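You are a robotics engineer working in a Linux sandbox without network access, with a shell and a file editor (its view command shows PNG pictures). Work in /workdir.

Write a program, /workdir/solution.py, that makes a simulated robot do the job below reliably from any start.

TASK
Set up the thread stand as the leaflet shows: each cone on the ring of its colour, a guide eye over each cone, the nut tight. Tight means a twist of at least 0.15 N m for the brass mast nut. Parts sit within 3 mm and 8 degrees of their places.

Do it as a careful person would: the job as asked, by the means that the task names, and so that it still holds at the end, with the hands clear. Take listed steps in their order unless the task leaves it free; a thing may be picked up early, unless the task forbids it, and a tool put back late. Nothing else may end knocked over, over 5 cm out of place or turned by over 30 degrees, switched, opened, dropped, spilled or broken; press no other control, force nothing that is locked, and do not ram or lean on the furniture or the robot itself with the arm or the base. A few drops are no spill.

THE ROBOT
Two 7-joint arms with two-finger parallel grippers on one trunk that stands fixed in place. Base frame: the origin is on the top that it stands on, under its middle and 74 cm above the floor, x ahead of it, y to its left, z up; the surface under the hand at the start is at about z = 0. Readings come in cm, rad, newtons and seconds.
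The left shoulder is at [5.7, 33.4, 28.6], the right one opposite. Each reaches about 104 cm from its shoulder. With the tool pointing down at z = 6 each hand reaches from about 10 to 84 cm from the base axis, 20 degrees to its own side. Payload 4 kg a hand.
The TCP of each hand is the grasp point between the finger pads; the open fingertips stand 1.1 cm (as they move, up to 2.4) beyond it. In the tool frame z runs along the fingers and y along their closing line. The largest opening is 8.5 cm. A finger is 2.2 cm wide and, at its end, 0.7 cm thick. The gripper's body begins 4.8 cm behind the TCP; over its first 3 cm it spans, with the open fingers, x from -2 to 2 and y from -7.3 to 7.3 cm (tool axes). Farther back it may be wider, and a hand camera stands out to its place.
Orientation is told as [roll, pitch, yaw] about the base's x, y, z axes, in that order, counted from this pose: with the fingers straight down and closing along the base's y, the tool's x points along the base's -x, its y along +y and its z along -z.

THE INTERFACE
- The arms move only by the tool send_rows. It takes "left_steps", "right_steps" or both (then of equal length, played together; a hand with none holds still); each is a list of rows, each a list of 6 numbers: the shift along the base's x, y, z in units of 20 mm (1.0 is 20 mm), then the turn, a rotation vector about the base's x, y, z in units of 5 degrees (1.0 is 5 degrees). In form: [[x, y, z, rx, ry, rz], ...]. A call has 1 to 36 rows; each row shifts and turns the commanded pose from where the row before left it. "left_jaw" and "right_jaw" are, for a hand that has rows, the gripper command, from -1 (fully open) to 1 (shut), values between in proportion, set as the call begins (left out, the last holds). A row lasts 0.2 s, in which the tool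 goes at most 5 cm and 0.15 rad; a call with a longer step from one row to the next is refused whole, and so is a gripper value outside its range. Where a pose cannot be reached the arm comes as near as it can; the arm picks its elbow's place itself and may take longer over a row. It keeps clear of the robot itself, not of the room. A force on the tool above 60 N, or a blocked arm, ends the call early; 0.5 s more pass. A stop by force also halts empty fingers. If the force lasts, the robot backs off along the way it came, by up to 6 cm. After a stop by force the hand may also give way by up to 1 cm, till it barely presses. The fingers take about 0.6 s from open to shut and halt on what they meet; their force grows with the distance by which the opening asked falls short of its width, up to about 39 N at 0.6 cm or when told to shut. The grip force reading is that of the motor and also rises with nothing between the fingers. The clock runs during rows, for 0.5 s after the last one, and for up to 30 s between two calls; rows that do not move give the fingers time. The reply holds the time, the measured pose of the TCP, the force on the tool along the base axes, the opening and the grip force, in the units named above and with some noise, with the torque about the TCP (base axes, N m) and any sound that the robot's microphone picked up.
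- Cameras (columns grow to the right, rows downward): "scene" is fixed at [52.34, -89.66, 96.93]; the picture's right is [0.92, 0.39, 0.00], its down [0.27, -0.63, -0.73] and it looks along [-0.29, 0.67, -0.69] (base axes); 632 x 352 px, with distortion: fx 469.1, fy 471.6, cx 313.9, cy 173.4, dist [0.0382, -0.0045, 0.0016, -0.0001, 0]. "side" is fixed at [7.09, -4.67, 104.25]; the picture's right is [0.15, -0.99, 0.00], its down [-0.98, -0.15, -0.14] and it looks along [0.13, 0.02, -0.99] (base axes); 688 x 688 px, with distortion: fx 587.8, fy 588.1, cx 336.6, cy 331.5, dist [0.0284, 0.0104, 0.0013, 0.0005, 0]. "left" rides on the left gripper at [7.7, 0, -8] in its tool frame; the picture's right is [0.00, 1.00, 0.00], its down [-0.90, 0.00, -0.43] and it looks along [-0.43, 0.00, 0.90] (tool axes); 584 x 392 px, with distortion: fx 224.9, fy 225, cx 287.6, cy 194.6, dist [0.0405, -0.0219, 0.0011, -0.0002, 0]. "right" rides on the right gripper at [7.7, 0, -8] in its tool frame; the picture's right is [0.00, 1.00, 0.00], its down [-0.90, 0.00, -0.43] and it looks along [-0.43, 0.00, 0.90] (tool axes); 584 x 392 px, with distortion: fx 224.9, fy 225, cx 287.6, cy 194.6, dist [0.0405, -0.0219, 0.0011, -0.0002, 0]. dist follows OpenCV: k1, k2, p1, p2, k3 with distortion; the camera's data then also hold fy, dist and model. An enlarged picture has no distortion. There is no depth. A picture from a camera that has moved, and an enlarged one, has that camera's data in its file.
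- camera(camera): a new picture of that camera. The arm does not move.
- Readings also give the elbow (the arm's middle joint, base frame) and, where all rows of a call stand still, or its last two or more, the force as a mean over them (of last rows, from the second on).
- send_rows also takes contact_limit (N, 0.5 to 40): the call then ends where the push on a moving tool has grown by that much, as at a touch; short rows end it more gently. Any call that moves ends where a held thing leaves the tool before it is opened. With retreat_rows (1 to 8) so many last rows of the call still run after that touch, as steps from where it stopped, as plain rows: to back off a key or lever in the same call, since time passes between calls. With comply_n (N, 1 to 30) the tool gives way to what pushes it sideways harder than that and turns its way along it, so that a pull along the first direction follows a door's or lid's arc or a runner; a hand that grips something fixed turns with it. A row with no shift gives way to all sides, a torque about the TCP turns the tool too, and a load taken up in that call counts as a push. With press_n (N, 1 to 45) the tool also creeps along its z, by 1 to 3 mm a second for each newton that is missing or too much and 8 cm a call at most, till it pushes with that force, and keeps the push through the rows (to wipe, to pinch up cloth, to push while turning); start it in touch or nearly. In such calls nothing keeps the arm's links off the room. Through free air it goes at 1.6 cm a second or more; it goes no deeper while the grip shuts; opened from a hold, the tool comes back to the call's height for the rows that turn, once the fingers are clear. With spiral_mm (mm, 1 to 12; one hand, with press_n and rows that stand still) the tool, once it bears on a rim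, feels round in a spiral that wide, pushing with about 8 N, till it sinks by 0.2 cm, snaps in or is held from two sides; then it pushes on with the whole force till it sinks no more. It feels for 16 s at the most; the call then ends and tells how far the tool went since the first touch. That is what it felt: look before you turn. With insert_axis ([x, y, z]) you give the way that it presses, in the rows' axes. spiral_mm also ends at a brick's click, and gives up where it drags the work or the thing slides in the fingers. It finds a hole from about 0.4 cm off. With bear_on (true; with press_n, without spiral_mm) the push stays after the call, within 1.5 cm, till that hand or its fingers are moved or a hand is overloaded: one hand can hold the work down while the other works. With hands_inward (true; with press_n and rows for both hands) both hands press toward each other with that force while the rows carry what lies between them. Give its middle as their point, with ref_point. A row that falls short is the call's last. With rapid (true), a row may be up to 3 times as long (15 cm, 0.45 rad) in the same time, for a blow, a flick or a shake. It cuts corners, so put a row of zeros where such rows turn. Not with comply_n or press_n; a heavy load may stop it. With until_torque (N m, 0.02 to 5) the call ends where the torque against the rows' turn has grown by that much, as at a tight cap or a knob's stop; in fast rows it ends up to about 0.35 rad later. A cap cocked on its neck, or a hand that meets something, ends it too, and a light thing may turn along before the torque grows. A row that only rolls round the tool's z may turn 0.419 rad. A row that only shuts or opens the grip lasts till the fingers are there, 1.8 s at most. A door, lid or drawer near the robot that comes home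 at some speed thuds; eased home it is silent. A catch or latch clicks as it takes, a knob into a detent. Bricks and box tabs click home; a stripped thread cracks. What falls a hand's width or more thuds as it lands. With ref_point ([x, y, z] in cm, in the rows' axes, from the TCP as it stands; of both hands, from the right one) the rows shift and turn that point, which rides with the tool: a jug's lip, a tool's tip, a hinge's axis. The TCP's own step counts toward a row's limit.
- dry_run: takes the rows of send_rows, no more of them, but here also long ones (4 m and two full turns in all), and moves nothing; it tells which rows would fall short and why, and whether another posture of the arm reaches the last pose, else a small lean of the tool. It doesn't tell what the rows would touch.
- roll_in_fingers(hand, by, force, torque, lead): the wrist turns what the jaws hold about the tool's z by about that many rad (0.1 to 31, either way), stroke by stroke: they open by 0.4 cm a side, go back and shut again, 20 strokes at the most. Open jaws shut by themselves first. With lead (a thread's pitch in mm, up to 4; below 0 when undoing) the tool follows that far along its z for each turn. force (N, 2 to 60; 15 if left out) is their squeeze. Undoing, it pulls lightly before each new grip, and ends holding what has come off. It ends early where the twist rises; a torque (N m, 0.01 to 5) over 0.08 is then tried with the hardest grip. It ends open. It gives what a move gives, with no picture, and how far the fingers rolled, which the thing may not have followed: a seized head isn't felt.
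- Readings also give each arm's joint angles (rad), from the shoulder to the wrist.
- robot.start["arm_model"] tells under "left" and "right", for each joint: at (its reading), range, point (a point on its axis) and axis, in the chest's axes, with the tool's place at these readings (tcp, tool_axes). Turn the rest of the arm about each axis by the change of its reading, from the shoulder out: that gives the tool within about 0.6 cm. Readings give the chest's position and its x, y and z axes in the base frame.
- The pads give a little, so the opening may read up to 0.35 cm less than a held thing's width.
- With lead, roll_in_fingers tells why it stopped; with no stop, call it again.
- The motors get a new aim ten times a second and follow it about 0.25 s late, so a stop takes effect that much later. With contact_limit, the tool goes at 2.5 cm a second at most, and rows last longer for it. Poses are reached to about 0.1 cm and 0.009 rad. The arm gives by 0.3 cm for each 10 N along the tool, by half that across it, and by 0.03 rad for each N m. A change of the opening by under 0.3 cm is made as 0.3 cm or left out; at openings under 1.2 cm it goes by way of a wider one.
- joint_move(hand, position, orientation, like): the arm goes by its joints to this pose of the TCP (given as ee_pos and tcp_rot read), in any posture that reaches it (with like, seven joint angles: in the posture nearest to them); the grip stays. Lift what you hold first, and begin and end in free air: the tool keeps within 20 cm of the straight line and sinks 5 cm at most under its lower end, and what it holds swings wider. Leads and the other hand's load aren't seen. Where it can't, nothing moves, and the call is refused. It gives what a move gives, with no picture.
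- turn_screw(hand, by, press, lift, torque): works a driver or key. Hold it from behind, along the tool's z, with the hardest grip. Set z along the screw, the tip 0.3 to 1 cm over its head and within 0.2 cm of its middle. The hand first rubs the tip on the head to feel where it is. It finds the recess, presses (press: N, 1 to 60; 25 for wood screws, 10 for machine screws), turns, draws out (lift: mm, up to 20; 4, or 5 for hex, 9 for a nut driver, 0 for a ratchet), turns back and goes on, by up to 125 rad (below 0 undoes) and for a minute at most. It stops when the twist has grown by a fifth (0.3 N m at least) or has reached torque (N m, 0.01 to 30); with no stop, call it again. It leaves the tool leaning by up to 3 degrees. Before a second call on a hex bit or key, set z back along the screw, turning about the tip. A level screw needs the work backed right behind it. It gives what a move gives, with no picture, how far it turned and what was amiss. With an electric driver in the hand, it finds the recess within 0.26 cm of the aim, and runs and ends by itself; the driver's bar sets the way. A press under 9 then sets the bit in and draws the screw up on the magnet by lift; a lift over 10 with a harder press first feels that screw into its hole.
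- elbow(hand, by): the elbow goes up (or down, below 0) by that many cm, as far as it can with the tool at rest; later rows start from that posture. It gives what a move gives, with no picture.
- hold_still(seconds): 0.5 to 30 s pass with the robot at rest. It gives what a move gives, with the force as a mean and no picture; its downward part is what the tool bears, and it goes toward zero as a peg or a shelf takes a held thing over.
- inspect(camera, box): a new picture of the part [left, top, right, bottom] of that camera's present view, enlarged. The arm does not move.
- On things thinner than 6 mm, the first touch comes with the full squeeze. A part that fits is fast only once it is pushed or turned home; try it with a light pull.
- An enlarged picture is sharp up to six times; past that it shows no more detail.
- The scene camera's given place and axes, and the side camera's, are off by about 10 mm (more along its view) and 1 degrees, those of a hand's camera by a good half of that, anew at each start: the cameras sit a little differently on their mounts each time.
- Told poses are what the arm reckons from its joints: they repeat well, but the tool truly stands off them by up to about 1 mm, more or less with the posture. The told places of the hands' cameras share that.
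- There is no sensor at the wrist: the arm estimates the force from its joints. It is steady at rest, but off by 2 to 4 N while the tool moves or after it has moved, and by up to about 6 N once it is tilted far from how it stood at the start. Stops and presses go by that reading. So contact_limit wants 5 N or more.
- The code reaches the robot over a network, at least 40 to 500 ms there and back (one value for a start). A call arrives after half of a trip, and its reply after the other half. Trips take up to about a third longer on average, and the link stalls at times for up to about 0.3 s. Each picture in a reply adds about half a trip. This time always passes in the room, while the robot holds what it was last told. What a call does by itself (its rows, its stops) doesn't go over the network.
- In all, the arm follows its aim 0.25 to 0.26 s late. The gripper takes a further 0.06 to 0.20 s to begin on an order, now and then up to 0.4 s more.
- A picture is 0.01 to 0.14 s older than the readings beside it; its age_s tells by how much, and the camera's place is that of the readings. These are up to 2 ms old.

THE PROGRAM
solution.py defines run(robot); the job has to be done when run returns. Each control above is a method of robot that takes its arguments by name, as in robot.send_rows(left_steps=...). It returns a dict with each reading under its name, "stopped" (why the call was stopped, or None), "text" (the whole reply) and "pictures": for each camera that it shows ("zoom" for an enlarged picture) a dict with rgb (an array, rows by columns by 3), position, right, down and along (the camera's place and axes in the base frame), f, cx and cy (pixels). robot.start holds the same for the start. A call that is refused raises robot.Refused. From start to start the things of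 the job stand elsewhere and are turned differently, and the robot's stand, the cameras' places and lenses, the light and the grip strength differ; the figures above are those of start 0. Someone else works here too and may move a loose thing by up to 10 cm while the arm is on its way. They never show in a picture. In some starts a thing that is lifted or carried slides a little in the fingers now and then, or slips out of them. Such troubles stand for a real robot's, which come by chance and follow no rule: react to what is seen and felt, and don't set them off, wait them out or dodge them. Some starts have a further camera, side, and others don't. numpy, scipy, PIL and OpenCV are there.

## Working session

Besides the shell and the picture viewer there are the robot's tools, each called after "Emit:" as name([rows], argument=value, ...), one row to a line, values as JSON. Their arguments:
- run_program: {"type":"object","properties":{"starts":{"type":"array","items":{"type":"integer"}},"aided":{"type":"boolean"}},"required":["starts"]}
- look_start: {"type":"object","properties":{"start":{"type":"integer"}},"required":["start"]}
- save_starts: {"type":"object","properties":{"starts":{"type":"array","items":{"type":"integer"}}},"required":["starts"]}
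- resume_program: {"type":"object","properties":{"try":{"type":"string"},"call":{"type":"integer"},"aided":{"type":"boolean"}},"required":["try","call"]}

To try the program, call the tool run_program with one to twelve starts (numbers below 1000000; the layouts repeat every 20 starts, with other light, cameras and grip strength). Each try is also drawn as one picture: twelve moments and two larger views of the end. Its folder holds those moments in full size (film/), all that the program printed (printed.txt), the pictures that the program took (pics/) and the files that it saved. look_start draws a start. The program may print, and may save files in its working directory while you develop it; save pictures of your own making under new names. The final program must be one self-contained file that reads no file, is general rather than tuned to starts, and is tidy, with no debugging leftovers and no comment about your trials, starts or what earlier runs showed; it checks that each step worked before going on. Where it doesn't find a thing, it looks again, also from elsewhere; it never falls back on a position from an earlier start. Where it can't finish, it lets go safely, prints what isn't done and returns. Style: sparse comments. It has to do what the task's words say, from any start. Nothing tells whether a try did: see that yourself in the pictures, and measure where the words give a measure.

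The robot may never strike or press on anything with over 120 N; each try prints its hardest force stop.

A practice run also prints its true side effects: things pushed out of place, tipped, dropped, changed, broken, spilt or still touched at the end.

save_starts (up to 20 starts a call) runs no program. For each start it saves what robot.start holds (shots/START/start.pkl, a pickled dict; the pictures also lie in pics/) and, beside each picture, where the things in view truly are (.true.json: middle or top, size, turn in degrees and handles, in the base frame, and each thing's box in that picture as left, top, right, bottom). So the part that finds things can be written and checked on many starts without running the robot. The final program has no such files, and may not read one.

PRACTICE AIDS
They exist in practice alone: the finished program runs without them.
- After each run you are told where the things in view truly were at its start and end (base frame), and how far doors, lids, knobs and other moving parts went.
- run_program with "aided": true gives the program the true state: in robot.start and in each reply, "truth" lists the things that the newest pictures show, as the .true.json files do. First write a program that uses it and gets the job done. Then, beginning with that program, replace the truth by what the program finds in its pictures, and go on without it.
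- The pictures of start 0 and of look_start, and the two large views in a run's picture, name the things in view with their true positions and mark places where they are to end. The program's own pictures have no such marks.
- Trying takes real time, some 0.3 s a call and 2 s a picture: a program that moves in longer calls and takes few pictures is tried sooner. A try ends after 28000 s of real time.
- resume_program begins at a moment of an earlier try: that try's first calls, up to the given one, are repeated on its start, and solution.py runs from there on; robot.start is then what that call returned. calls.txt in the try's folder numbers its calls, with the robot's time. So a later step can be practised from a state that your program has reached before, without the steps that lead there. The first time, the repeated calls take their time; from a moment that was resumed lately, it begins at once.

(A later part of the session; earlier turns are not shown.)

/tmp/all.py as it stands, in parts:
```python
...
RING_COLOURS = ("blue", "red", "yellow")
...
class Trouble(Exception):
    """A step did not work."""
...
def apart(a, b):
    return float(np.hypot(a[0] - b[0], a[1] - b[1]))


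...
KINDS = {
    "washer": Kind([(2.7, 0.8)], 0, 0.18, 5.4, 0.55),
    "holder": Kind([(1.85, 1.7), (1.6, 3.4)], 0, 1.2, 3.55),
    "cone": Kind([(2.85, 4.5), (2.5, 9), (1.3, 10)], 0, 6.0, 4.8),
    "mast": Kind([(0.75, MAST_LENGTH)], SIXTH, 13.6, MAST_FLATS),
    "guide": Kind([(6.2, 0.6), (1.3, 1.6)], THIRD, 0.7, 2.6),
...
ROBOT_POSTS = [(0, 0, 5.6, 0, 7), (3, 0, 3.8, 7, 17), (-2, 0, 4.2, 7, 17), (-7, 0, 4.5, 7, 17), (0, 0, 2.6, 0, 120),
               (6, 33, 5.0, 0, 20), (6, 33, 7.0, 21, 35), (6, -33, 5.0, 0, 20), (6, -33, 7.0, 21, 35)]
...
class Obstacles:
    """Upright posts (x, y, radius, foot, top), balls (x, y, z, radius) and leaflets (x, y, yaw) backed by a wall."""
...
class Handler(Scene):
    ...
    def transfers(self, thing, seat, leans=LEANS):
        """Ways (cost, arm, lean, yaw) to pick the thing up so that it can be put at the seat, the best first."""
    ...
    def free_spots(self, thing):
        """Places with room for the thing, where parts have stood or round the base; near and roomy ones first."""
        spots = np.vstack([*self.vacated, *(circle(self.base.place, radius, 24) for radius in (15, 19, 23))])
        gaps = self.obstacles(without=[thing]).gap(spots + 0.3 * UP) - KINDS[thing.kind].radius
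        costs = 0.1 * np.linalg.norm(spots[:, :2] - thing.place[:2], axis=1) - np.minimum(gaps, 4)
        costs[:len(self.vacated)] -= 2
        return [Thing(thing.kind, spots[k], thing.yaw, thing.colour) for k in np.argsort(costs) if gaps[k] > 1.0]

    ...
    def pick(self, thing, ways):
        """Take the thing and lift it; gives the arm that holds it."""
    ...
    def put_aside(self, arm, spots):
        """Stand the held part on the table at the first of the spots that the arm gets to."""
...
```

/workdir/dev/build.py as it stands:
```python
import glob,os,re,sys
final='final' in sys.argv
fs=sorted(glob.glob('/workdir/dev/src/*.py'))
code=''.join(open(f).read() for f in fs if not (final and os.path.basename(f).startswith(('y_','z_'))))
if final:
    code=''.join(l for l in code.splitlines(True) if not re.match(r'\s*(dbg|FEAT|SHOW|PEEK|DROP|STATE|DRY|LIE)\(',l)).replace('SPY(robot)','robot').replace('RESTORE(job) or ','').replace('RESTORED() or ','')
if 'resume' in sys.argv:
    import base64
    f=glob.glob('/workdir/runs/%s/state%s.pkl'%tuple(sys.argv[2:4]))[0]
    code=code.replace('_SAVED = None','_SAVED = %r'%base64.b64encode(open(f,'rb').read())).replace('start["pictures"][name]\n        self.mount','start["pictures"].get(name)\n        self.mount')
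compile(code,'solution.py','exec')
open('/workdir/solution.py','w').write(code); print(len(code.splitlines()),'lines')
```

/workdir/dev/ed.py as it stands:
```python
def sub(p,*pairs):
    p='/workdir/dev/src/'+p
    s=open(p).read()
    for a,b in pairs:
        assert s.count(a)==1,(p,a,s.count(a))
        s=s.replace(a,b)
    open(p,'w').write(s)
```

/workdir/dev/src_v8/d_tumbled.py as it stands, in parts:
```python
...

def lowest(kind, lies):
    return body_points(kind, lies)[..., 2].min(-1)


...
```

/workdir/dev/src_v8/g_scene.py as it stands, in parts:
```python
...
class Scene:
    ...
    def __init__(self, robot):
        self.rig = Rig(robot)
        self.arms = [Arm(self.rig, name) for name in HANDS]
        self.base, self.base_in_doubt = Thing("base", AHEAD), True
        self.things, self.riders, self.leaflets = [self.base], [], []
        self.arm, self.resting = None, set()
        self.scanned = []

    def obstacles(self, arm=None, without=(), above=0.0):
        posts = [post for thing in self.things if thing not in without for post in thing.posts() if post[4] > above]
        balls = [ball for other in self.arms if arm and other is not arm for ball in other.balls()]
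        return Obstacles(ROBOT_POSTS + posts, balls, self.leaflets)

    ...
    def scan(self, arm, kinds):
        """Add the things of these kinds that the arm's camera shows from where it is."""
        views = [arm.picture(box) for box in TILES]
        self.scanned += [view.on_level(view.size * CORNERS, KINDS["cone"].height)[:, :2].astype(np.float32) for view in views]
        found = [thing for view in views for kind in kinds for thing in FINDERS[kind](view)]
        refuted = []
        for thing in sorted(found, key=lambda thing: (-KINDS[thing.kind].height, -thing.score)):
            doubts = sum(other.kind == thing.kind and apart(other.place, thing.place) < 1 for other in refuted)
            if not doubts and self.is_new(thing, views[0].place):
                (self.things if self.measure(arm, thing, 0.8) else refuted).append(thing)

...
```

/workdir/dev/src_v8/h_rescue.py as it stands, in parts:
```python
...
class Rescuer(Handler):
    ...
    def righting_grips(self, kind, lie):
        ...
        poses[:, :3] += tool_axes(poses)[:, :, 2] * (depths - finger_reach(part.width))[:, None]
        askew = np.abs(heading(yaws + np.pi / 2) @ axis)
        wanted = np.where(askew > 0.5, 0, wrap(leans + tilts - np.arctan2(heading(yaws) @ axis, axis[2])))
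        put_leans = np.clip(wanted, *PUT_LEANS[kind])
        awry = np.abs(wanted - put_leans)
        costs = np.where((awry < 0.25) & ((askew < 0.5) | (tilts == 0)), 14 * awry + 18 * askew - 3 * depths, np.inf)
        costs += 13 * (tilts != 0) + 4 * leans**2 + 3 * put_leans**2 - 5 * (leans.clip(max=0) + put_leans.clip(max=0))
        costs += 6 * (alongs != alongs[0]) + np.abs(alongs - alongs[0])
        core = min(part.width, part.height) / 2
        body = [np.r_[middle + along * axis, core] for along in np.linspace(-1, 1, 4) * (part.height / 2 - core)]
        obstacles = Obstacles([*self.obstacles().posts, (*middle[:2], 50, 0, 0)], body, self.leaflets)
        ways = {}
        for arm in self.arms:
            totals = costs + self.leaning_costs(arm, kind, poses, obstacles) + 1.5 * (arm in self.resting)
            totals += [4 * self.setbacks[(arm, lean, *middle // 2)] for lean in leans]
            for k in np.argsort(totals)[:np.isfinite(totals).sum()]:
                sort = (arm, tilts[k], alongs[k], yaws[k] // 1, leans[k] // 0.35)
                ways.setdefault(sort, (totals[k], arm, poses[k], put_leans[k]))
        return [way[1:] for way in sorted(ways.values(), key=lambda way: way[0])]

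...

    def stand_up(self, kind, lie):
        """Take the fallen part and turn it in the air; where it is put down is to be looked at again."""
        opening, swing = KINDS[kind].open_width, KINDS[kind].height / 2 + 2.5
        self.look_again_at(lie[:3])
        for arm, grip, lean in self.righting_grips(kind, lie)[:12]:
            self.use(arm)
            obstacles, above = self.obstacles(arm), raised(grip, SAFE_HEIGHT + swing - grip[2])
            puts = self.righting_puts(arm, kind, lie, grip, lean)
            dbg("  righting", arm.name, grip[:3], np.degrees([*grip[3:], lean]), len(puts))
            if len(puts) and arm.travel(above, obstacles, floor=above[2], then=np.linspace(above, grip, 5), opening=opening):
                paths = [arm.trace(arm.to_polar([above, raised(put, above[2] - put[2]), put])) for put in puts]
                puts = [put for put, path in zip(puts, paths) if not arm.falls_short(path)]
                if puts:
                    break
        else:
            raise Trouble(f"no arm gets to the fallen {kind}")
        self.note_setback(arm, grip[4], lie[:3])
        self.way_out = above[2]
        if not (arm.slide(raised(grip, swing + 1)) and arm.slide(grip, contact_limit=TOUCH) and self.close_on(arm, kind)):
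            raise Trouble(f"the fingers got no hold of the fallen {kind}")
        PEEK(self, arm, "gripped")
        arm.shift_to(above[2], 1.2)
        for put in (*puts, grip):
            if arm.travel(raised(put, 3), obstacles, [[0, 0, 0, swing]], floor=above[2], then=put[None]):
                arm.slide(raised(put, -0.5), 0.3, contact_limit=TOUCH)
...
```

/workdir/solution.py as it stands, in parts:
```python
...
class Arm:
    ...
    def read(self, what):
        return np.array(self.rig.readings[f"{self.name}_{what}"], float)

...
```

```bash
cd /workdir/dev; python3 - <<'E'
from ed import sub
sub('d_tumbled.py',("""def lowest(kind, lies):""","""def body_balls(kind, lie):
    core = min(KINDS[kind].width, KINDS[kind].height) / 2
    return [np.r_[lie[:3] + along * lie[3:], core] for along in np.linspace(-1, 1, 4) * (KINDS[kind].height / 2 - core)]


def lowest(kind, lies):"""))
sub('h_rescue.py',("""        core = min(part.width, part.height) / 2
        body = [np.r_[middle + along * axis, core] for along in np.linspace(-1, 1, 4) * (part.height / 2 - core)]
        obstacles = Obstacles([*self.obstacles().posts, (*middle[:2], 50, 0, 0)], body, self.leaflets)
""","""        obstacles = Obstacles([*self.obstacles().posts, (*middle[:2], 50, 0, 0)], body_balls(kind, lie), self.leaflets)
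"""),
("""    def stand_up(self, kind, lie):
""","""    def make_room(self, kind, lie):
        \"\"\"Move the nearest of the stand's loose parts away from a fallen one.\"\"\"
        near = [thing for thing in self.things if thing not in self.riders and apart(thing.place, lie) < 14
                and (thing.kind in ("washer", "holder", "guide", "nut") or thing.colour in RING_COLOURS)]
        if near:
            thing = min(near, key=lambda thing: apart(thing.place, lie) - KINDS[thing.kind].height / 2)
            self.fallen_balls = body_balls(kind, lie)
            spots = [spot for spot in self.free_spots(thing) if apart(spot.place, lie) > 18]
            ways = next(filter(None, (self.transfers(thing, spot) for spot in spots[:30])), [])
            self.put_aside(self.pick(thing, ways), spots)

    def stand_up(self, kind, lie):
"""),
("""        else:
            raise Trouble(f"no arm gets to the fallen {kind}")""","""        else:
            self.make_room(kind, lie)
            raise Trouble(f"the fallen {kind} was hemmed in")"""))
sub('g_scene.py',("        self.scanned = []\n","        self.scanned, self.fallen_balls = [], []\n"),
("return Obstacles(ROBOT_POSTS + posts, balls, self.leaflets)","return Obstacles(ROBOT_POSTS + posts, balls + self.fallen_balls, self.leaflets)"))
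sub('i_job.py',("        refuted = []\n        for count, arm","        refuted, self.fallen_balls = [], []\n        for count, arm"))
E
python3 build.py resume 029_start369 999
```

```text
2110 lines
```

Emit:
resume_program(try="027_start369", call=480)

```text
start 369: the program ran to its end; ended at 1005 s after 311 calls; force stops 0; side effects: none; picture: runs/031_start369/film.png
truly, at the start (base frame, cm): thread stand base middle [31.6, -5.9, 2.7], turned -94.0 degrees; felt washer middle [46.0, 13.8, 0.4], turned 62.0 degrees; cone holder middle [26.8, -22.5, 1.7], turned -58.0 degrees; felt washer middle [54.3, 25.6, 0.4], turned 5.0 degrees; cone holder middle [25.3, -33.5, 1.7], turned 71.0 degrees; felt washer middle [34.1, 13.1, 0.4], turned 57.0 degrees; cone holder middle [14.9, -17.0, 1.7], turned -131.0 degrees; blue thread cone middle [33.3, 22.9, 5.0], turned 25.0 degrees; red thread cone middle [47.1, -15.2, 5.0], turned 100.0 degrees; yellow thread cone middle [35.8, -23.9, 5.0], turned 71.0 degrees; stand mast middle [47.7, -5.1, 10.1], turned -95.0 degrees; thread guide middle [36.7, -40.9, 0.8], turned -95.0 degrees; brass mast nut middle [31.2, -30.8, 0.7], turned 91.0 degrees; leaflet middle [63.1, -4.1, 13.3], turned -90.0 degrees; mast block middle [47.7, -5.1, 1.8], turned -95.0 degrees; rib section middle [46.5, -59.5, 1.2], turned -86.0 degrees
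truly, at the end (base frame, cm): thread stand base middle [31.6, -5.9, 2.7], turned -94.0 degrees; felt washer middle [28.6, -10.5, 1.8], turned 13.0 degrees; cone holder middle [29.2, -1.1, 3.9], turned -47.0 degrees; felt washer middle [37.0, -6.3, 1.8], turned -36.0 degrees; cone holder middle [28.6, -10.5, 3.9], turned 75.0 degrees; felt washer middle [29.2, -1.1, 1.8], turned 38.0 degrees; cone holder middle [37.0, -6.3, 3.9], turned -108.0 degrees; blue thread cone middle [37.0, -6.2, 7.2], turned 4.0 degrees; red thread cone middle [29.2, -1.1, 7.2], turned -77.0 degrees; yellow thread cone middle [28.6, -10.5, 7.2], turned -4.0 degrees; stand mast middle [31.6, -5.9, 10.7], turned -91.0 degrees; thread guide middle [32.9, -6.0, 18.2], turned -94.0 degrees; brass mast nut middle [31.6, -5.9, 19.7], turned 132.0 degrees; chest section middle [27.8, -59.5, 1.2], turned -79.0 degrees; form plate middle [26.5, -72.5, 1.3], turned -84.0 degrees; hip section middle [37.7, -59.6, 1.2], turned -102.0 degrees
Trying again: the fallen cone was hemmed in.
Trying again: the red cone had fallen.
Trying again: the red cone had fallen.
The thread stand is set up.
```

```bash
cd /workdir/dev; python3 build.py final; cp -r src src_v9; cd ..; awk 'length($0)>128 {print NR": "$0}' solution.py; grep -nE "dbg|SPY|RESTORE|PEEK|truth|open\(|pickle|_SAVED" solution.py; python3 - <<'E'
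import ast,collections,re,builtins
src=open('/workdir/solution.py').read(); t=ast.parse(src)
for f in ast.walk(t):
    if isinstance(f,ast.FunctionDef):
        st={n.id for n in ast.walk(f) if isinstance(n,ast.Name) and isinstance(n.ctx,ast.Store)}|{a.arg for a in f.args.args}
        u=st-{n.id for n in ast.walk(f) if isinstance(n,ast.Name) and isinstance(n.ctx,ast.Load)}-{'_','self'}
        if u: print('unused in',f.name,u)
defined={n.id for n in ast.walk(t) if isinstance(n,ast.Name) and isinstance(n.ctx,ast.Store)}|{n.name for n in ast.walk(t) if isinstance(n,(ast.FunctionDef,ast.ClassDef,ast.ExceptHandler))}|{a.arg for n in ast.walk(t) if isinstance(n,ast.arguments) for a in n.args+[x for x in (n.vararg,n.kwarg) if x]}|{(a.asname or a.name) for n in ast.walk(t) if isinstance(n,(ast.Import,ast.ImportFrom)) for a in n.names}|set(dir(builtins))
print('undefined',{n.id for n in ast.walk(t) if isinstance(n,ast.Name)}-defined)
E
ls runs | sed 's/.*start//' | sort -n | uniq | tail -4 | tr '\n' ' '; md5sum solution.py
```

```text
1967 lines
undefined set()
373 380 384 393 4e1f056960e70fc2c1e85e4d7d143227  solution.py
```

Emit:
run_program(starts=[414,415,416,417,418,419,420,421,422,423,424,425])

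```text
start 414: the program ran to its end; ended at 757 s after 419 calls; force stops 0; side effects: none; picture: runs/032_start414/film.png
truly, at the start (base frame, cm): thread stand base middle [26.6, -11.3, 2.7], turned 88.0 degrees; felt washer middle [40.4, 13.2, 0.4], turned -149.0 degrees; cone holder middle [20.9, -26.2, 1.7], turned -14.0 degrees; felt washer middle [33.0, 4.4, 0.4], turned 157.0 degrees; cone holder middle [40.3, -46.2, 1.7], turned 15.0 degrees; felt washer middle [5.4, 10.0, 0.4], turned -102.0 degrees; cone holder middle [41.4, -19.3, 1.7], turned 100.0 degrees; blue thread cone middle [28.9, 13.6, 5.0], turned -126.0 degrees; red thread cone middle [32.8, -28.2, 5.0], turned -94.0 degrees; yellow thread cone middle [40.9, -2.4, 5.0], turned -90.0 degrees; stand mast middle [41.7, -11.3, 10.1], turned -103.0 degrees; thread guide middle [10.5, -45.1, 0.8], turned 91.0 degrees; brass mast nut middle [12.5, 2.8, 0.7], turned -85.0 degrees; green thread cone middle [43.0, -32.0, 5.0], turned 90.0 degrees; leaflet middle [57.7, -9.7, 13.3], turned -90.0 degrees; mast block middle [41.7, -11.3, 1.8], turned -103.0 degrees
truly, at the end (base frame, cm): thread stand base middle [26.6, -11.3, 2.7], turned 88.0 degrees; felt washer middle [21.2, -11.1, 1.8], turned -129.0 degrees; cone holder middle [21.3, -11.2, 3.9], turned -2.0 degrees; felt washer middle [29.4, -6.7, 1.8], turned 148.0 degrees; cone holder middle [29.4, -6.7, 3.9], turned 80.0 degrees; felt washer middle [29.1, -16.0, 1.8], turned 178.0 degrees; cone holder middle [29.2, -16.0, 3.9], turned 90.0 degrees; blue thread cone middle [21.2, -11.2, 7.2], turned -158.0 degrees; red thread cone middle [29.2, -16.0, 7.2], turned -86.0 degrees; yellow thread cone middle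 [29.4, -6.7, 7.2], turned -107.0 degrees; stand mast middle [26.6, -11.3, 10.7], turned -92.0 degrees; thread guide middle [27.2, -12.5, 18.2], turned -153.0 degrees; brass mast nut middle [26.6, -11.3, 19.7], turned -125.0 degrees; chest section middle [22.8, -64.5, 1.2], turned -79.0 degrees; hip section middle [32.8, -64.5, 1.2], turned -102.0 degrees
Trying again: the washer is not where it was.
The thread stand is set up.

start 415: the program ran to its end; ended at 3402 s after 2993 calls; force stops 0; side effects: none; picture: runs/032_start415/film.png
truly, at the start (base frame, cm): thread stand base middle [32.2, -2.6, 2.7], turned 5.0 degrees; felt washer middle [10.3, 17.3, 0.4], turned -131.0 degrees; cone holder middle [8.5, -15.4, 1.7], turned 43.0 degrees; felt washer middle [15.6, 31.8, 0.4], turned -56.0 degrees; cone holder middle [30.4, 15.3, 1.7], turned -119.0 degrees; felt washer middle [24.8, 27.4, 0.4], turned 81.0 degrees; cone holder middle [10.6, -22.5, 1.7], turned -32.0 degrees; blue thread cone middle [34.4, 40.8, 5.0], turned -41.0 degrees; red thread cone middle [31.4, -17.9, 5.0], turned 0.0 degrees; yellow thread cone middle [47.7, 27.4, 5.0], turned -179.0 degrees; stand mast middle [45.4, 13.9, 10.1], turned -122.0 degrees; thread guide middle [26.0, -30.5, 0.8], turned 76.0 degrees; brass mast nut middle [14.6, -1.2, 0.7], turned 59.0 degrees; green thread cone middle [48.0, -17.0, 5.0], turned 90.0 degrees; leaflet middle [63.0, 0.9, 13.3], turned -87.0 degrees; mast block middle [45.4, 13.9, 1.8], turned -122.0 degrees
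truly, at the end (base frame, cm): thread stand base middle [32.2, -2.6, 2.7], turned 5.0 degrees; felt washer middle [31.7, 2.9, 1.8], turned 174.0 degrees; cone holder middle [8.5, -15.4, 1.7], turned 43.0 degrees; felt washer middle [24.1, -8.5, 1.5], turned -91.0 degrees; cone holder middle [30.4, 15.3, 1.7], turned -119.0 degrees; felt washer middle [37.0, -4.8, 1.8], turned 92.0 degrees; cone holder middle [10.6, -22.5, 1.7], turned -32.0 degrees; blue thread cone middle [34.4, 40.8, 5.0], turned -41.0 degrees; red thread cone middle [31.4, -17.9, 5.0], turned 0.0 degrees; yellow thread cone middle [47.7, 27.4, 5.0], turned -179.0 degrees; stand mast middle [45.4, 13.9, 10.1], turned -122.0 degrees; thread guide middle [26.0, -30.5, 0.8], turned 76.0 degrees; brass mast nut middle [14.6, -1.2, 0.7], turned 59.0 degrees; form plate middle [26.5, -62.5, 1.3], turned -84.0 degrees; chest section middle [27.8, -49.5, 1.2], turned -79.0 degrees; belly section middle [36.1, -62.0, 1.2], turned -95.0 degrees
Trying again: the washer does not sit right in the fingers.
Trying again: no washer was found.
Trying again: no washer was found.
Trying again: no washer was found.
Trying again: no washer was found.
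Trying again: no washer was found.
Trying again: no washer was found.
Trying again: no washer was found.
Trying again: no washer was found.
Trying again: no washer was found.
Giving up: too many attempts failed.
Not done: fitting the washer, fitting the holder, fitting the holder, fitting the holder, fitting the yellow cone, fitting the blue cone, fitting the red cone, fitting the mast, fitting the guide, fitting the nut, tightening the nut, setting the guide's eyes over the cones.

start 416: the program ran to its end; ended at 639 s after 379 calls; force stops 0; side effects: none; picture: runs/032_start416/film.png
truly, at the start (base frame, cm): thread stand base middle [26.2, 10.1, 2.7], turned -91.0 degrees; felt washer middle [6.2, 21.0, 0.4], turned -25.0 degrees; cone holder middle [19.2, -17.5, 1.7], turned -176.0 degrees; felt washer middle [29.6, 26.6, 0.4], turned 170.0 degrees; cone holder middle [10.6, 1.3, 1.7], turned -153.0 degrees; felt washer middle [16.1, 32.4, 0.4], turned 144.0 degrees; cone holder middle [30.5, -26.9, 1.7], turned 29.0 degrees; blue thread cone middle [33.1, 35.4, 5.0], turned -107.0 degrees; red thread cone middle [41.7, -0.8, 5.0], turned 135.0 degrees; yellow thread cone middle [41.2, 26.3, 5.0], turned -126.0 degrees; stand mast middle [42.1, 8.7, 10.1], turned -93.0 degrees; thread guide middle [33.2, -14.9, 0.8], turned -65.0 degrees; brass mast nut middle [22.1, -5.5, 0.7], turned 78.0 degrees; green thread cone middle [43.0, -12.0, 5.0], turned 90.0 degrees; leaflet middle [58.4, 10.0, 13.3], turned -90.0 degrees; mast block middle [42.1, 8.7, 1.8], turned -93.0 degrees
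truly, at the end (base frame, cm): thread stand base middle [26.2, 10.1, 2.7], turned -91.0 degrees; felt washer middle [23.6, 14.9, 1.8], turned -121.0 degrees; cone holder middle [23.6, 14.8, 3.9], turned -148.0 degrees; felt washer middle [31.6, 10.1, 1.8], turned -146.0 degrees; cone holder middle [23.5, 5.5, 3.9], turned -124.0 degrees; felt washer middle [23.5, 5.5, 1.8], turned 84.0 degrees; cone holder middle [31.6, 10.0, 3.9], turned 73.0 degrees; blue thread cone middle [31.6, 10.0, 7.2], turned -160.0 degrees; red thread cone middle [23.7, 14.8, 7.2], turned 134.0 degrees; yellow thread cone middle [23.5, 5.4, 7.2], turned 179.0 degrees; stand mast middle [26.2, 10.1, 10.7], turned -91.0 degrees; thread guide middle [27.6, 10.2, 18.2], turned -91.0 degrees; brass mast nut middle [26.2, 10.2, 19.7], turned 86.0 degrees; form plate middle [21.5, -57.5, 1.3], turned -84.0 degrees; belly section middle [31.1, -57.0, 1.2], turned -95.0 degrees; chest section middle [22.8, -44.5, 1.2], turned -79.0 degrees
The thread stand is set up.

start 417: the program ran to its end; ended at 657 s after 511 calls; force stops 2, the hardest at 69 N; side effects: none; picture: runs/032_start417/film.png
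truly, at the start (base frame, cm): thread stand base middle [31.3, 9.6, 2.7], turned 89.0 degrees; felt washer middle [44.2, 31.0, 0.4], turned 89.0 degrees; cone holder middle [31.6, -9.4, 1.7], turned 6.0 degrees; felt washer middle [24.2, 39.1, 0.4], turned -175.0 degrees; cone holder middle [13.0, 5.9, 1.7], turned -129.0 degrees; felt washer middle [23.7, 24.5, 0.4], turned 10.0 degrees; cone holder middle [18.8, -33.1, 1.7], turned -97.0 degrees; blue thread cone middle [33.9, 25.0, 5.0], turned 133.0 degrees; red thread cone middle [38.9, -7.7, 5.0], turned 96.0 degrees; yellow thread cone middle [35.0, 35.9, 5.0], turned 152.0 degrees; stand mast middle [46.7, 10.0, 10.1], turned -70.0 degrees; thread guide middle [30.8, -24.2, 0.8], turned -73.0 degrees; brass mast nut middle [24.1, -13.9, 0.7], turned 8.0 degrees; green thread cone middle [48.0, -17.0, 5.0], turned 90.0 degrees; mast block middle [46.7, 10.0, 1.8], turned -70.0 degrees; leaflet middle [63.3, 1.4, 13.3], turned -92.0 degrees
truly, at the end (base frame, cm): thread stand base middle [31.3, 9.6, 2.7], turned 89.0 degrees; felt washer middle [26.0, 9.7, 1.8], turned 57.0 degrees; cone holder middle [25.9, 9.8, 3.9], turned 9.0 degrees; felt washer middle [33.9, 4.9, 1.8], turned 132.0 degrees; cone holder middle [34.1, 14.2, 3.9], turned -84.0 degrees; felt washer middle [34.1, 14.3, 1.8], turned -9.0 degrees; cone holder middle [33.9, 4.9, 3.9], turned -174.0 degrees; blue thread cone middle [25.9, 9.8, 7.2], turned 72.0 degrees; red thread cone middle [34.0, 4.9, 7.2], turned 103.0 degrees; yellow thread cone middle [34.1, 14.3, 7.2], turned 114.0 degrees; stand mast middle [37.3, 21.9, 0.6], turned 139.0 degrees; thread guide middle [30.8, -24.2, 0.8], turned -73.0 degrees; brass mast nut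 middle [24.1, -13.9, 0.7], turned 8.0 degrees; form plate middle [26.5, -62.5, 1.3], turned -84.0 degrees; chest section middle [27.8, -49.5, 1.2], turned -79.0 degrees; belly section middle [36.1, -62.0, 1.2], turned -95.0 degrees
Trying again: the washer slipped out of the fingers.
Trying again: the mast does not go on.
Trying again: the mast is not where it was.
Trying again: the mast is not where it was.
Trying again: the mast is not where it was.
Trying again: the mast is not where it was.
Trying again: the mast is not where it was.
Trying again: the mast is not where it was.
Trying again: the mast is not where it was.
Trying again: the mast is not where it was.
Trying again: the mast is not where it was.
Giving up: too many attempts failed.
Not done: fitting the mast, fitting the guide, fitting the nut, tightening the nut, setting the guide's eyes over the cones.

start 418: the program ran to its end; ended at 663 s after 382 calls; force stops 0; side effects: none; picture: runs/032_start418/film.png
truly, at the start (base frame, cm): thread stand base middle [30.5, 5.0, 2.7], turned -90.0 degrees; felt washer middle [28.5, 40.1, 0.4], turned 163.0 degrees; cone holder middle [16.8, -4.1, 1.7], turned 13.0 degrees; felt washer middle [25.1, 20.3, 0.4], turned 160.0 degrees; cone holder middle [11.4, -19.8, 1.7], turned 164.0 degrees; felt washer middle [36.2, 24.1, 0.4], turned 33.0 degrees; cone holder middle [29.9, -27.2, 1.7], turned 67.0 degrees; blue thread cone middle [47.3, 32.3, 5.0], turned 50.0 degrees; red thread cone middle [46.6, -7.4, 5.0], turned 64.0 degrees; yellow thread cone middle [45.3, 17.4, 5.0], turned -17.0 degrees; stand mast middle [46.8, 8.9, 10.1], turned -88.0 degrees; thread guide middle [31.3, -13.2, 0.8], turned -59.0 degrees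; brass mast nut middle [10.2, -5.4, 0.7], turned -76.0 degrees; green thread cone middle [48.0, -17.0, 5.0], turned 90.0 degrees; leaflet middle [63.5, 4.3, 13.3], turned -91.0 degrees; mast block middle [46.8, 8.9, 1.8], turned -88.0 degrees
truly, at the end (base frame, cm): thread stand base middle [30.5, 5.0, 2.7], turned -90.0 degrees; felt washer middle [27.8, 0.4, 1.8], turned 149.0 degrees; cone holder middle [36.0, 5.0, 3.9], turned -32.0 degrees; felt washer middle [35.9, 5.0, 1.8], turned 166.0 degrees; cone holder middle [27.8, 0.3, 3.9], turned -166.0 degrees; felt washer middle [27.8, 9.8, 1.8], turned 32.0 degrees; cone holder middle [27.9, 9.7, 3.9], turned 94.0 degrees; blue thread cone middle [35.9, 5.1, 7.2], turned 12.0 degrees; red thread cone middle [27.9, 9.7, 7.2], turned 64.0 degrees; yellow thread cone middle [27.7, 0.4, 7.2], turned -100.0 degrees; stand mast middle [30.5, 5.0, 10.7], turned -88.0 degrees; thread guide middle [31.9, 5.0, 18.2], turned -91.0 degrees; brass mast nut middle [30.5, 5.0, 19.7], turned -48.0 degrees; form plate middle [26.5, -62.5, 1.3], turned -84.0 degrees; chest section middle [27.8, -49.5, 1.2], turned -79.0 degrees; belly section middle [36.1, -62.0, 1.2], turned -95.0 degrees
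The thread stand is set up.

start 419: the program ran to its end; ended at 778 s after 512 calls; force stops 0; side effects: none; picture: runs/032_start419/film.png
truly, at the start (base frame, cm): thread stand base middle [33.3, -17.6, 2.7], turned -46.0 degrees; felt washer middle [18.8, -8.0, 0.4], turned 43.0 degrees; cone holder middle [41.5, -48.8, 1.7], turned -55.0 degrees; felt washer middle [1.3, -16.4, 0.4], turned -115.0 degrees; cone holder middle [48.6, -31.8, 1.7], turned 99.0 degrees; felt washer middle [14.9, 2.5, 0.4], turned 64.0 degrees; cone holder middle [53.0, -24.6, 1.7], turned -88.0 degrees; blue thread cone middle [30.7, 7.3, 5.0], turned -31.0 degrees; red thread cone middle [36.4, 1.2, 5.0], turned 44.0 degrees; yellow thread cone middle [20.5, 19.7, 5.0], turned 21.0 degrees; stand mast middle [45.1, -6.8, 10.1], turned -30.0 degrees; thread guide middle [27.3, -42.9, 0.8], turned -56.0 degrees; brass mast nut middle [13.6, -24.6, 0.7], turned -134.0 degrees; leaflet middle [56.9, 3.9, 13.3], turned -44.0 degrees; mast block middle [45.1, -6.8, 1.8], turned -30.0 degrees; green thread cone middle [60.1, -20.5, 5.0], turned 135.0 degrees
truly, at the end (base frame, cm): thread stand base middle [33.3, -17.6, 2.7], turned -46.0 degrees; felt washer middle [37.2, -13.8, 1.8], turned 11.0 degrees; cone holder middle [37.2, -13.8, 3.9], turned 4.0 degrees; felt washer middle [34.6, -22.8, 1.8], turned 168.0 degrees; cone holder middle [34.6, -22.8, 3.9], turned 120.0 degrees; felt washer middle [28.2, -16.0, 1.8], turned 21.0 degrees; cone holder middle [28.2, -16.1, 3.9], turned -90.0 degrees; blue thread cone middle [37.2, -13.8, 7.2], turned -55.0 degrees; red thread cone middle [28.3, -16.0, 7.2], turned 5.0 degrees; yellow thread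 cone middle [34.6, -22.8, 7.2], turned 125.0 degrees; stand mast middle [33.3, -17.6, 10.7], turned -47.0 degrees; thread guide middle [32.0, -17.2, 18.2], turned 72.0 degrees; brass mast nut middle [33.3, -17.6, 19.7], turned -174.0 degrees
The thread stand is set up.

start 420: the program ran to its end; ended at 686 s after 391 calls; force stops 0; side effects: none; picture: runs/032_start420/film.png
truly, at the start (base frame, cm): thread stand base middle [26.5, 0.2, 2.7], turned -90.0 degrees; felt washer middle [10.2, 9.8, 0.4], turned 77.0 degrees; cone holder middle [23.0, -13.9, 1.7], turned 24.0 degrees; felt washer middle [24.8, 34.6, 0.4], turned 28.0 degrees; cone holder middle [11.6, -7.1, 1.7], turned -178.0 degrees; felt washer middle [0.6, 21.9, 0.4], turned 103.0 degrees; cone holder middle [22.3, -36.5, 1.7], turned 140.0 degrees; blue thread cone middle [38.4, 25.8, 5.0], turned -104.0 degrees; red thread cone middle [41.5, -12.5, 5.0], turned 90.0 degrees; yellow thread cone middle [38.8, 17.2, 5.0], turned 83.0 degrees; stand mast middle [41.4, -3.4, 10.1], turned -91.0 degrees; thread guide middle [33.5, -22.5, 0.8], turned -91.0 degrees; brass mast nut middle [26.9, 15.7, 0.7], turned 12.0 degrees; leaflet middle [58.3, -11.4, 13.3], turned -91.0 degrees; green thread cone middle [43.0, -22.0, 5.0], turned 90.0 degrees; mast block middle [41.4, -3.4, 1.8], turned -91.0 degrees
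truly, at the end (base frame, cm): thread stand base middle [26.5, 0.2, 2.7], turned -90.0 degrees; felt washer middle [31.9, 0.3, 1.8], turned 15.0 degrees; cone holder middle [23.7, 4.9, 3.9], turned 39.0 degrees; felt washer middle [23.8, 5.0, 1.8], turned 52.0 degrees; cone holder middle [31.9, 0.2, 3.9], turned -155.0 degrees; felt washer middle [23.8, -4.4, 1.8], turned -18.0 degrees; cone holder middle [23.8, -4.5, 3.9], turned 155.0 degrees; blue thread cone middle [31.9, 0.2, 7.2], turned -119.0 degrees; red thread cone middle [23.7, 4.8, 7.2], turned 91.0 degrees; yellow thread cone middle [23.8, -4.5, 7.2], turned 38.0 degrees; stand mast middle [26.5, 0.2, 10.7], turned -89.0 degrees; thread guide middle [27.9, 0.2, 18.2], turned -90.0 degrees; brass mast nut middle [26.5, 0.2, 19.7], turned -22.0 degrees; chest section middle [22.8, -54.5, 1.2], turned -79.0 degrees; form plate middle [21.5, -67.5, 1.3], turned -84.0 degrees; hip section middle [32.8, -54.5, 1.2], turned -102.0 degrees
Trying again: the cone is not where it was.
The thread stand is set up.

start 421: the program ran to its end; ended at 698 s after 368 calls; force stops 0; side effects: none; picture: runs/032_start421/film.png
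truly, at the start (base frame, cm): thread stand base middle [24.6, -7.2, 2.7], turned 178.0 degrees; felt washer middle [30.4, 33.2, 0.4], turned 25.0 degrees; cone holder middle [29.8, 9.7, 1.7], turned 60.0 degrees; felt washer middle [20.8, 14.0, 0.4], turned 162.0 degrees; cone holder middle [18.9, -33.7, 1.7], turned -75.0 degrees; felt washer middle [50.8, 23.0, 0.4], turned -42.0 degrees; cone holder middle [26.9, -28.7, 1.7], turned -154.0 degrees; blue thread cone middle [39.8, 20.4, 5.0], turned -73.0 degrees; red thread cone middle [47.2, -16.1, 5.0], turned -124.0 degrees; yellow thread cone middle [46.2, 4.3, 5.0], turned 50.0 degrees; stand mast middle [39.3, -5.4, 10.1], turned -93.0 degrees; thread guide middle [38.2, -29.9, 0.8], turned -65.0 degrees; brass mast nut middle [15.2, 6.5, 0.7], turned 64.0 degrees; green thread cone middle [48.0, -27.0, 5.0], turned 90.0 degrees; mast block middle [39.3, -5.4, 1.8], turned -93.0 degrees; leaflet middle [63.8, -7.1, 13.3], turned -91.0 degrees
truly, at the end (base frame, cm): thread stand base middle [24.6, -7.2, 2.7], turned 178.0 degrees; felt washer middle [20.0, -4.3, 1.8], turned 76.0 degrees; cone holder middle [29.4, -4.7, 3.9], turned 43.0 degrees; felt washer middle [29.4, -4.7, 1.8], turned 115.0 degrees; cone holder middle [24.4, -12.6, 3.9], turned -63.0 degrees; felt washer middle [24.4, -12.7, 1.8], turned -42.0 degrees; cone holder middle [20.0, -4.4, 3.9], turned -157.0 degrees; blue thread cone middle [24.4, -12.6, 7.2], turned -120.0 degrees; red thread cone middle [29.4, -4.7, 7.2], turned -126.0 degrees; yellow thread cone middle [20.0, -4.4, 7.2], turned 18.0 degrees; stand mast middle [24.6, -7.2, 10.7], turned -121.0 degrees; thread guide middle [25.8, -6.6, 18.2], turned -62.0 degrees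; brass mast nut middle [24.6, -7.2, 19.7], turned 22.0 degrees; chest section middle [27.8, -59.5, 1.2], turned -79.0 degrees; form plate middle [26.5, -72.5, 1.3], turned -84.0 degrees; hip section middle [37.8, -59.5, 1.2], turned -102.0 degrees
The thread stand is set up.

start 422: the program ran to its end; ended at 770 s after 426 calls; force stops 0; side effects: none; picture: runs/032_start422/film.png
truly, at the start (base frame, cm): thread stand base middle [30.1, 5.0, 2.7], turned -88.0 degrees; felt washer middle [45.7, 35.7, 0.4], turned 74.0 degrees; cone holder middle [13.7, -15.2, 1.7], turned 23.0 degrees; felt washer middle [29.2, 38.3, 0.4], turned -8.0 degrees; cone holder middle [35.1, -9.8, 1.7], turned -175.0 degrees; felt washer middle [21.3, 23.5, 0.4], turned 7.0 degrees; cone holder middle [24.6, -11.9, 1.7], turned -143.0 degrees; blue thread cone middle [42.4, 24.8, 5.0], turned 100.0 degrees; red thread cone middle [46.8, -3.8, 5.0], turned -113.0 degrees; yellow thread cone middle [46.8, 16.0, 5.0], turned 92.0 degrees; stand mast middle [46.8, 6.9, 10.1], turned -67.0 degrees; thread guide middle [34.1, -23.2, 0.8], turned 146.0 degrees; brass mast nut middle [13.9, 14.7, 0.7], turned 135.0 degrees; green thread cone middle [48.0, -17.0, 5.0], turned 90.0 degrees; mast block middle [46.8, 6.9, 1.8], turned -67.0 degrees; leaflet middle [63.9, 18.3, 13.3], turned -89.0 degrees
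truly, at the end (base frame, cm): thread stand base middle [30.1, 5.0, 2.7], turned -88.0 degrees; felt washer middle [35.5, 5.1, 1.8], turned -103.0 degrees; cone holder middle [27.5, 0.2, 3.9], turned 38.0 degrees; felt washer middle [27.5, 0.2, 1.8], turned -22.0 degrees; cone holder middle [27.2, 9.6, 3.9], turned -150.0 degrees; felt washer middle [27.3, 9.7, 1.8], turned 24.0 degrees; cone holder middle [35.5, 5.2, 3.9], turned -141.0 degrees; blue thread cone middle [35.5, 5.2, 7.2], turned 72.0 degrees; red thread cone middle [27.2, 9.6, 7.2], turned -119.0 degrees; yellow thread cone middle [27.5, 0.2, 7.2], turned 19.0 degrees; stand mast middle [30.1, 5.0, 10.7], turned -86.0 degrees; thread guide middle [29.4, 3.8, 18.2], turned 150.0 degrees; brass mast nut middle [30.1, 5.0, 19.7], turned 110.0 degrees; form plate middle [26.5, -62.5, 1.3], turned -84.0 degrees; chest section middle [27.8, -49.5, 1.2], turned -79.0 degrees; belly section middle [36.1, -62.0, 1.2], turned -95.0 degrees
Trying again: the left arm does not get the washer to its seat.
The thread stand is set up.

start 423: the program ran to its end; ended at 914 s after 409 calls; force stops 0; side effects: none; picture: runs/032_start423/film.png
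truly, at the start (base frame, cm): thread stand base middle [24.2, 6.2, 2.7], turned -89.0 degrees; felt washer middle [17.5, 28.3, 0.4], turned 29.0 degrees; cone holder middle [13.4, -17.7, 1.7], turned -90.0 degrees; felt washer middle [28.1, 25.5, 0.4], turned -20.0 degrees; cone holder middle [33.7, -8.4, 1.7], turned 156.0 degrees; felt washer middle [28.9, 39.4, 0.4], turned 19.0 degrees; cone holder middle [13.4, -10.1, 1.7], turned -97.0 degrees; blue thread cone middle [40.4, 30.2, 5.0], turned -41.0 degrees; red thread cone middle [25.0, -10.4, 5.0], turned -82.0 degrees; yellow thread cone middle [40.0, 17.7, 5.0], turned 13.0 degrees; stand mast middle [42.2, 5.6, 10.1], turned -87.0 degrees; thread guide middle [31.5, -22.7, 0.8], turned -55.0 degrees; brass mast nut middle [5.8, 12.8, 0.7], turned -68.0 degrees; mast block middle [42.2, 5.6, 1.8], turned -87.0 degrees; green thread cone middle [43.0, -17.0, 5.0], turned 90.0 degrees; leaflet middle [58.2, 6.8, 13.3], turned -91.0 degrees
truly, at the end (base frame, cm): thread stand base middle [24.2, 6.2, 2.7], turned -89.0 degrees; felt washer middle [21.6, 1.5, 1.8], turned 49.0 degrees; cone holder middle [21.6, 1.5, 3.9], turned -127.0 degrees; felt washer middle [29.6, 6.3, 1.8], turned -18.0 degrees; cone holder middle [29.6, 6.3, 3.9], turned 172.0 degrees; felt washer middle [21.5, 10.8, 1.8], turned -59.0 degrees; cone holder middle [21.5, 10.9, 3.9], turned -69.0 degrees; blue thread cone middle [29.6, 6.3, 7.2], turned -86.0 degrees; red thread cone middle [21.5, 10.8, 7.2], turned -65.0 degrees; yellow thread cone middle [21.6, 1.5, 7.2], turned -60.0 degrees; stand mast middle [24.2, 6.3, 10.7], turned -90.0 degrees; thread guide middle [25.5, 6.3, 18.2], turned -90.0 degrees; brass mast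 nut middle [24.2, 6.3, 19.7], turned -105.0 degrees; form plate middle [21.5, -62.5, 1.3], turned -84.0 degrees; chest section middle [22.8, -49.5, 1.2], turned -79.0 degrees; belly section middle [31.1, -62.0, 1.2], turned -95.0 degrees
Trying again: the washer is not where it was.
The thread stand is set up.

start 424: the program ran to its end; ended at 866 s after 459 calls; force stops 0; side effects: none; picture: runs/032_start424/film.png
truly, at the start (base frame, cm): thread stand base middle [25.6, -9.2, 2.7], turned -94.0 degrees; felt washer middle [36.4, 8.5, 0.4], turned 49.0 degrees; cone holder middle [25.9, -30.6, 1.7], turned -75.0 degrees; felt washer middle [27.8, 21.3, 0.4], turned 136.0 degrees; cone holder middle [30.1, -39.6, 1.7], turned -9.0 degrees; felt washer middle [13.4, 11.5, 0.4], turned -92.0 degrees; cone holder middle [19.5, -32.4, 1.7], turned -106.0 degrees; blue thread cone middle [48.6, 16.2, 5.0], turned -61.0 degrees; red thread cone middle [46.0, -22.9, 5.0], turned 124.0 degrees; yellow thread cone middle [36.9, 20.7, 5.0], turned -3.0 degrees; stand mast middle [47.2, -9.1, 10.1], turned -106.0 degrees; thread guide middle [18.4, -47.9, 0.8], turned -87.0 degrees; brass mast nut middle [44.9, -1.7, 0.7], turned 104.0 degrees; green thread cone middle [48.0, -32.0, 5.0], turned 90.0 degrees; leaflet middle [63.6, -11.0, 13.3], turned -90.0 degrees; mast block middle [47.2, -9.1, 1.8], turned -106.0 degrees
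truly, at the end (base frame, cm): thread stand base middle [25.6, -9.2, 2.7], turned -94.0 degrees; felt washer middle [31.0, -9.7, 1.8], turned 50.0 degrees; cone holder middle [23.3, -4.3, 3.9], turned -27.0 degrees; felt washer middle [22.5, -13.6, 1.8], turned 73.0 degrees; cone holder middle [31.0, -9.6, 3.9], turned 42.0 degrees; felt washer middle [23.3, -4.3, 1.8], turned -127.0 degrees; cone holder middle [22.6, -13.6, 3.9], turned -95.0 degrees; blue thread cone middle [31.0, -9.6, 7.2], turned -95.0 degrees; red thread cone middle [23.3, -4.3, 7.2], turned 171.0 degrees; yellow thread cone middle [22.6, -13.6, 7.2], turned -20.0 degrees; stand mast middle [25.6, -9.2, 10.7], turned -94.0 degrees; thread guide middle [25.0, -8.0, 18.2], turned 24.0 degrees; brass mast nut middle [25.6, -9.2, 19.7], turned 105.0 degrees; chest section middle [27.8, -64.5, 1.2], turned -79.0 degrees; hip section middle [37.8, -64.5, 1.2], turned -102.0 degrees
Trying again: the washer is not where it was.
Trying again: the washer slipped out of the fingers.
The thread stand is set up.

start 425: the program ran to its end; ended at 861 s after 647 calls; force stops 0; side effects: none; picture: runs/032_start425/film.png
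truly, at the start (base frame, cm): thread stand base middle [27.8, 10.2, 2.7], turned -134.0 degrees; felt washer middle [12.9, 20.5, 0.4], turned -39.0 degrees; cone holder middle [11.0, 3.4, 1.7], turned 134.0 degrees; felt washer middle [36.0, 29.1, 0.4], turned -107.0 degrees; cone holder middle [-8.0, 10.5, 1.7], turned -168.0 degrees; felt washer middle [29.5, 42.3, 0.4], turned 52.0 degrees; cone holder middle [8.6, -3.7, 1.7], turned -92.0 degrees; blue thread cone middle [49.5, 16.4, 5.0], turned -15.0 degrees; red thread cone middle [45.4, 6.4, 5.0], turned 121.0 degrees; yellow thread cone middle [51.6, 27.9, 5.0], turned 118.0 degrees; stand mast middle [35.7, -3.2, 10.1], turned -145.0 degrees; thread guide middle [2.1, -16.2, 0.8], turned -110.0 degrees; brass mast nut middle [2.0, 12.1, 0.7], turned 46.0 degrees; mast block middle [35.7, -3.2, 1.8], turned -145.0 degrees; leaflet middle [48.3, -13.0, 13.3], turned -135.0 degrees; green thread cone middle [21.9, -17.7, 5.0], turned 45.0 degrees
truly, at the end (base frame, cm): thread stand base middle [27.8, 10.2, 2.7], turned -134.0 degrees; felt washer middle [22.6, 8.7, 1.8], turned -62.0 degrees; cone holder middle [29.0, 15.4, 3.9], turned 120.0 degrees; felt washer middle [31.6, 6.5, 1.8], turned -150.0 degrees; cone holder middle [31.7, 6.5, 3.9], turned 147.0 degrees; felt washer middle [29.1, 15.4, 1.8], turned -7.0 degrees; cone holder middle [22.6, 8.8, 3.9], turned -76.0 degrees; blue thread cone middle [31.7, 6.5, 7.2], turned -6.0 degrees; red thread cone middle [29.1, 15.5, 7.2], turned 137.0 degrees; yellow thread cone middle [22.6, 8.8, 7.2], turned 81.0 degrees; stand mast middle [27.8, 10.2, 10.7], turned -134.0 degrees; thread guide middle [28.1, 11.5, 18.2], turned -15.0 degrees;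 brass mast nut middle [27.8, 10.2, 19.7], turned 5.0 degrees; green thread cone middle [21.9, -17.7, 5.0], turned 45.0 degrees; leaflet middle [48.3, -13.0, 13.3], turned -135.0 degrees
Trying again: the washer slipped out of the fingers.
The thread stand is set up.
```

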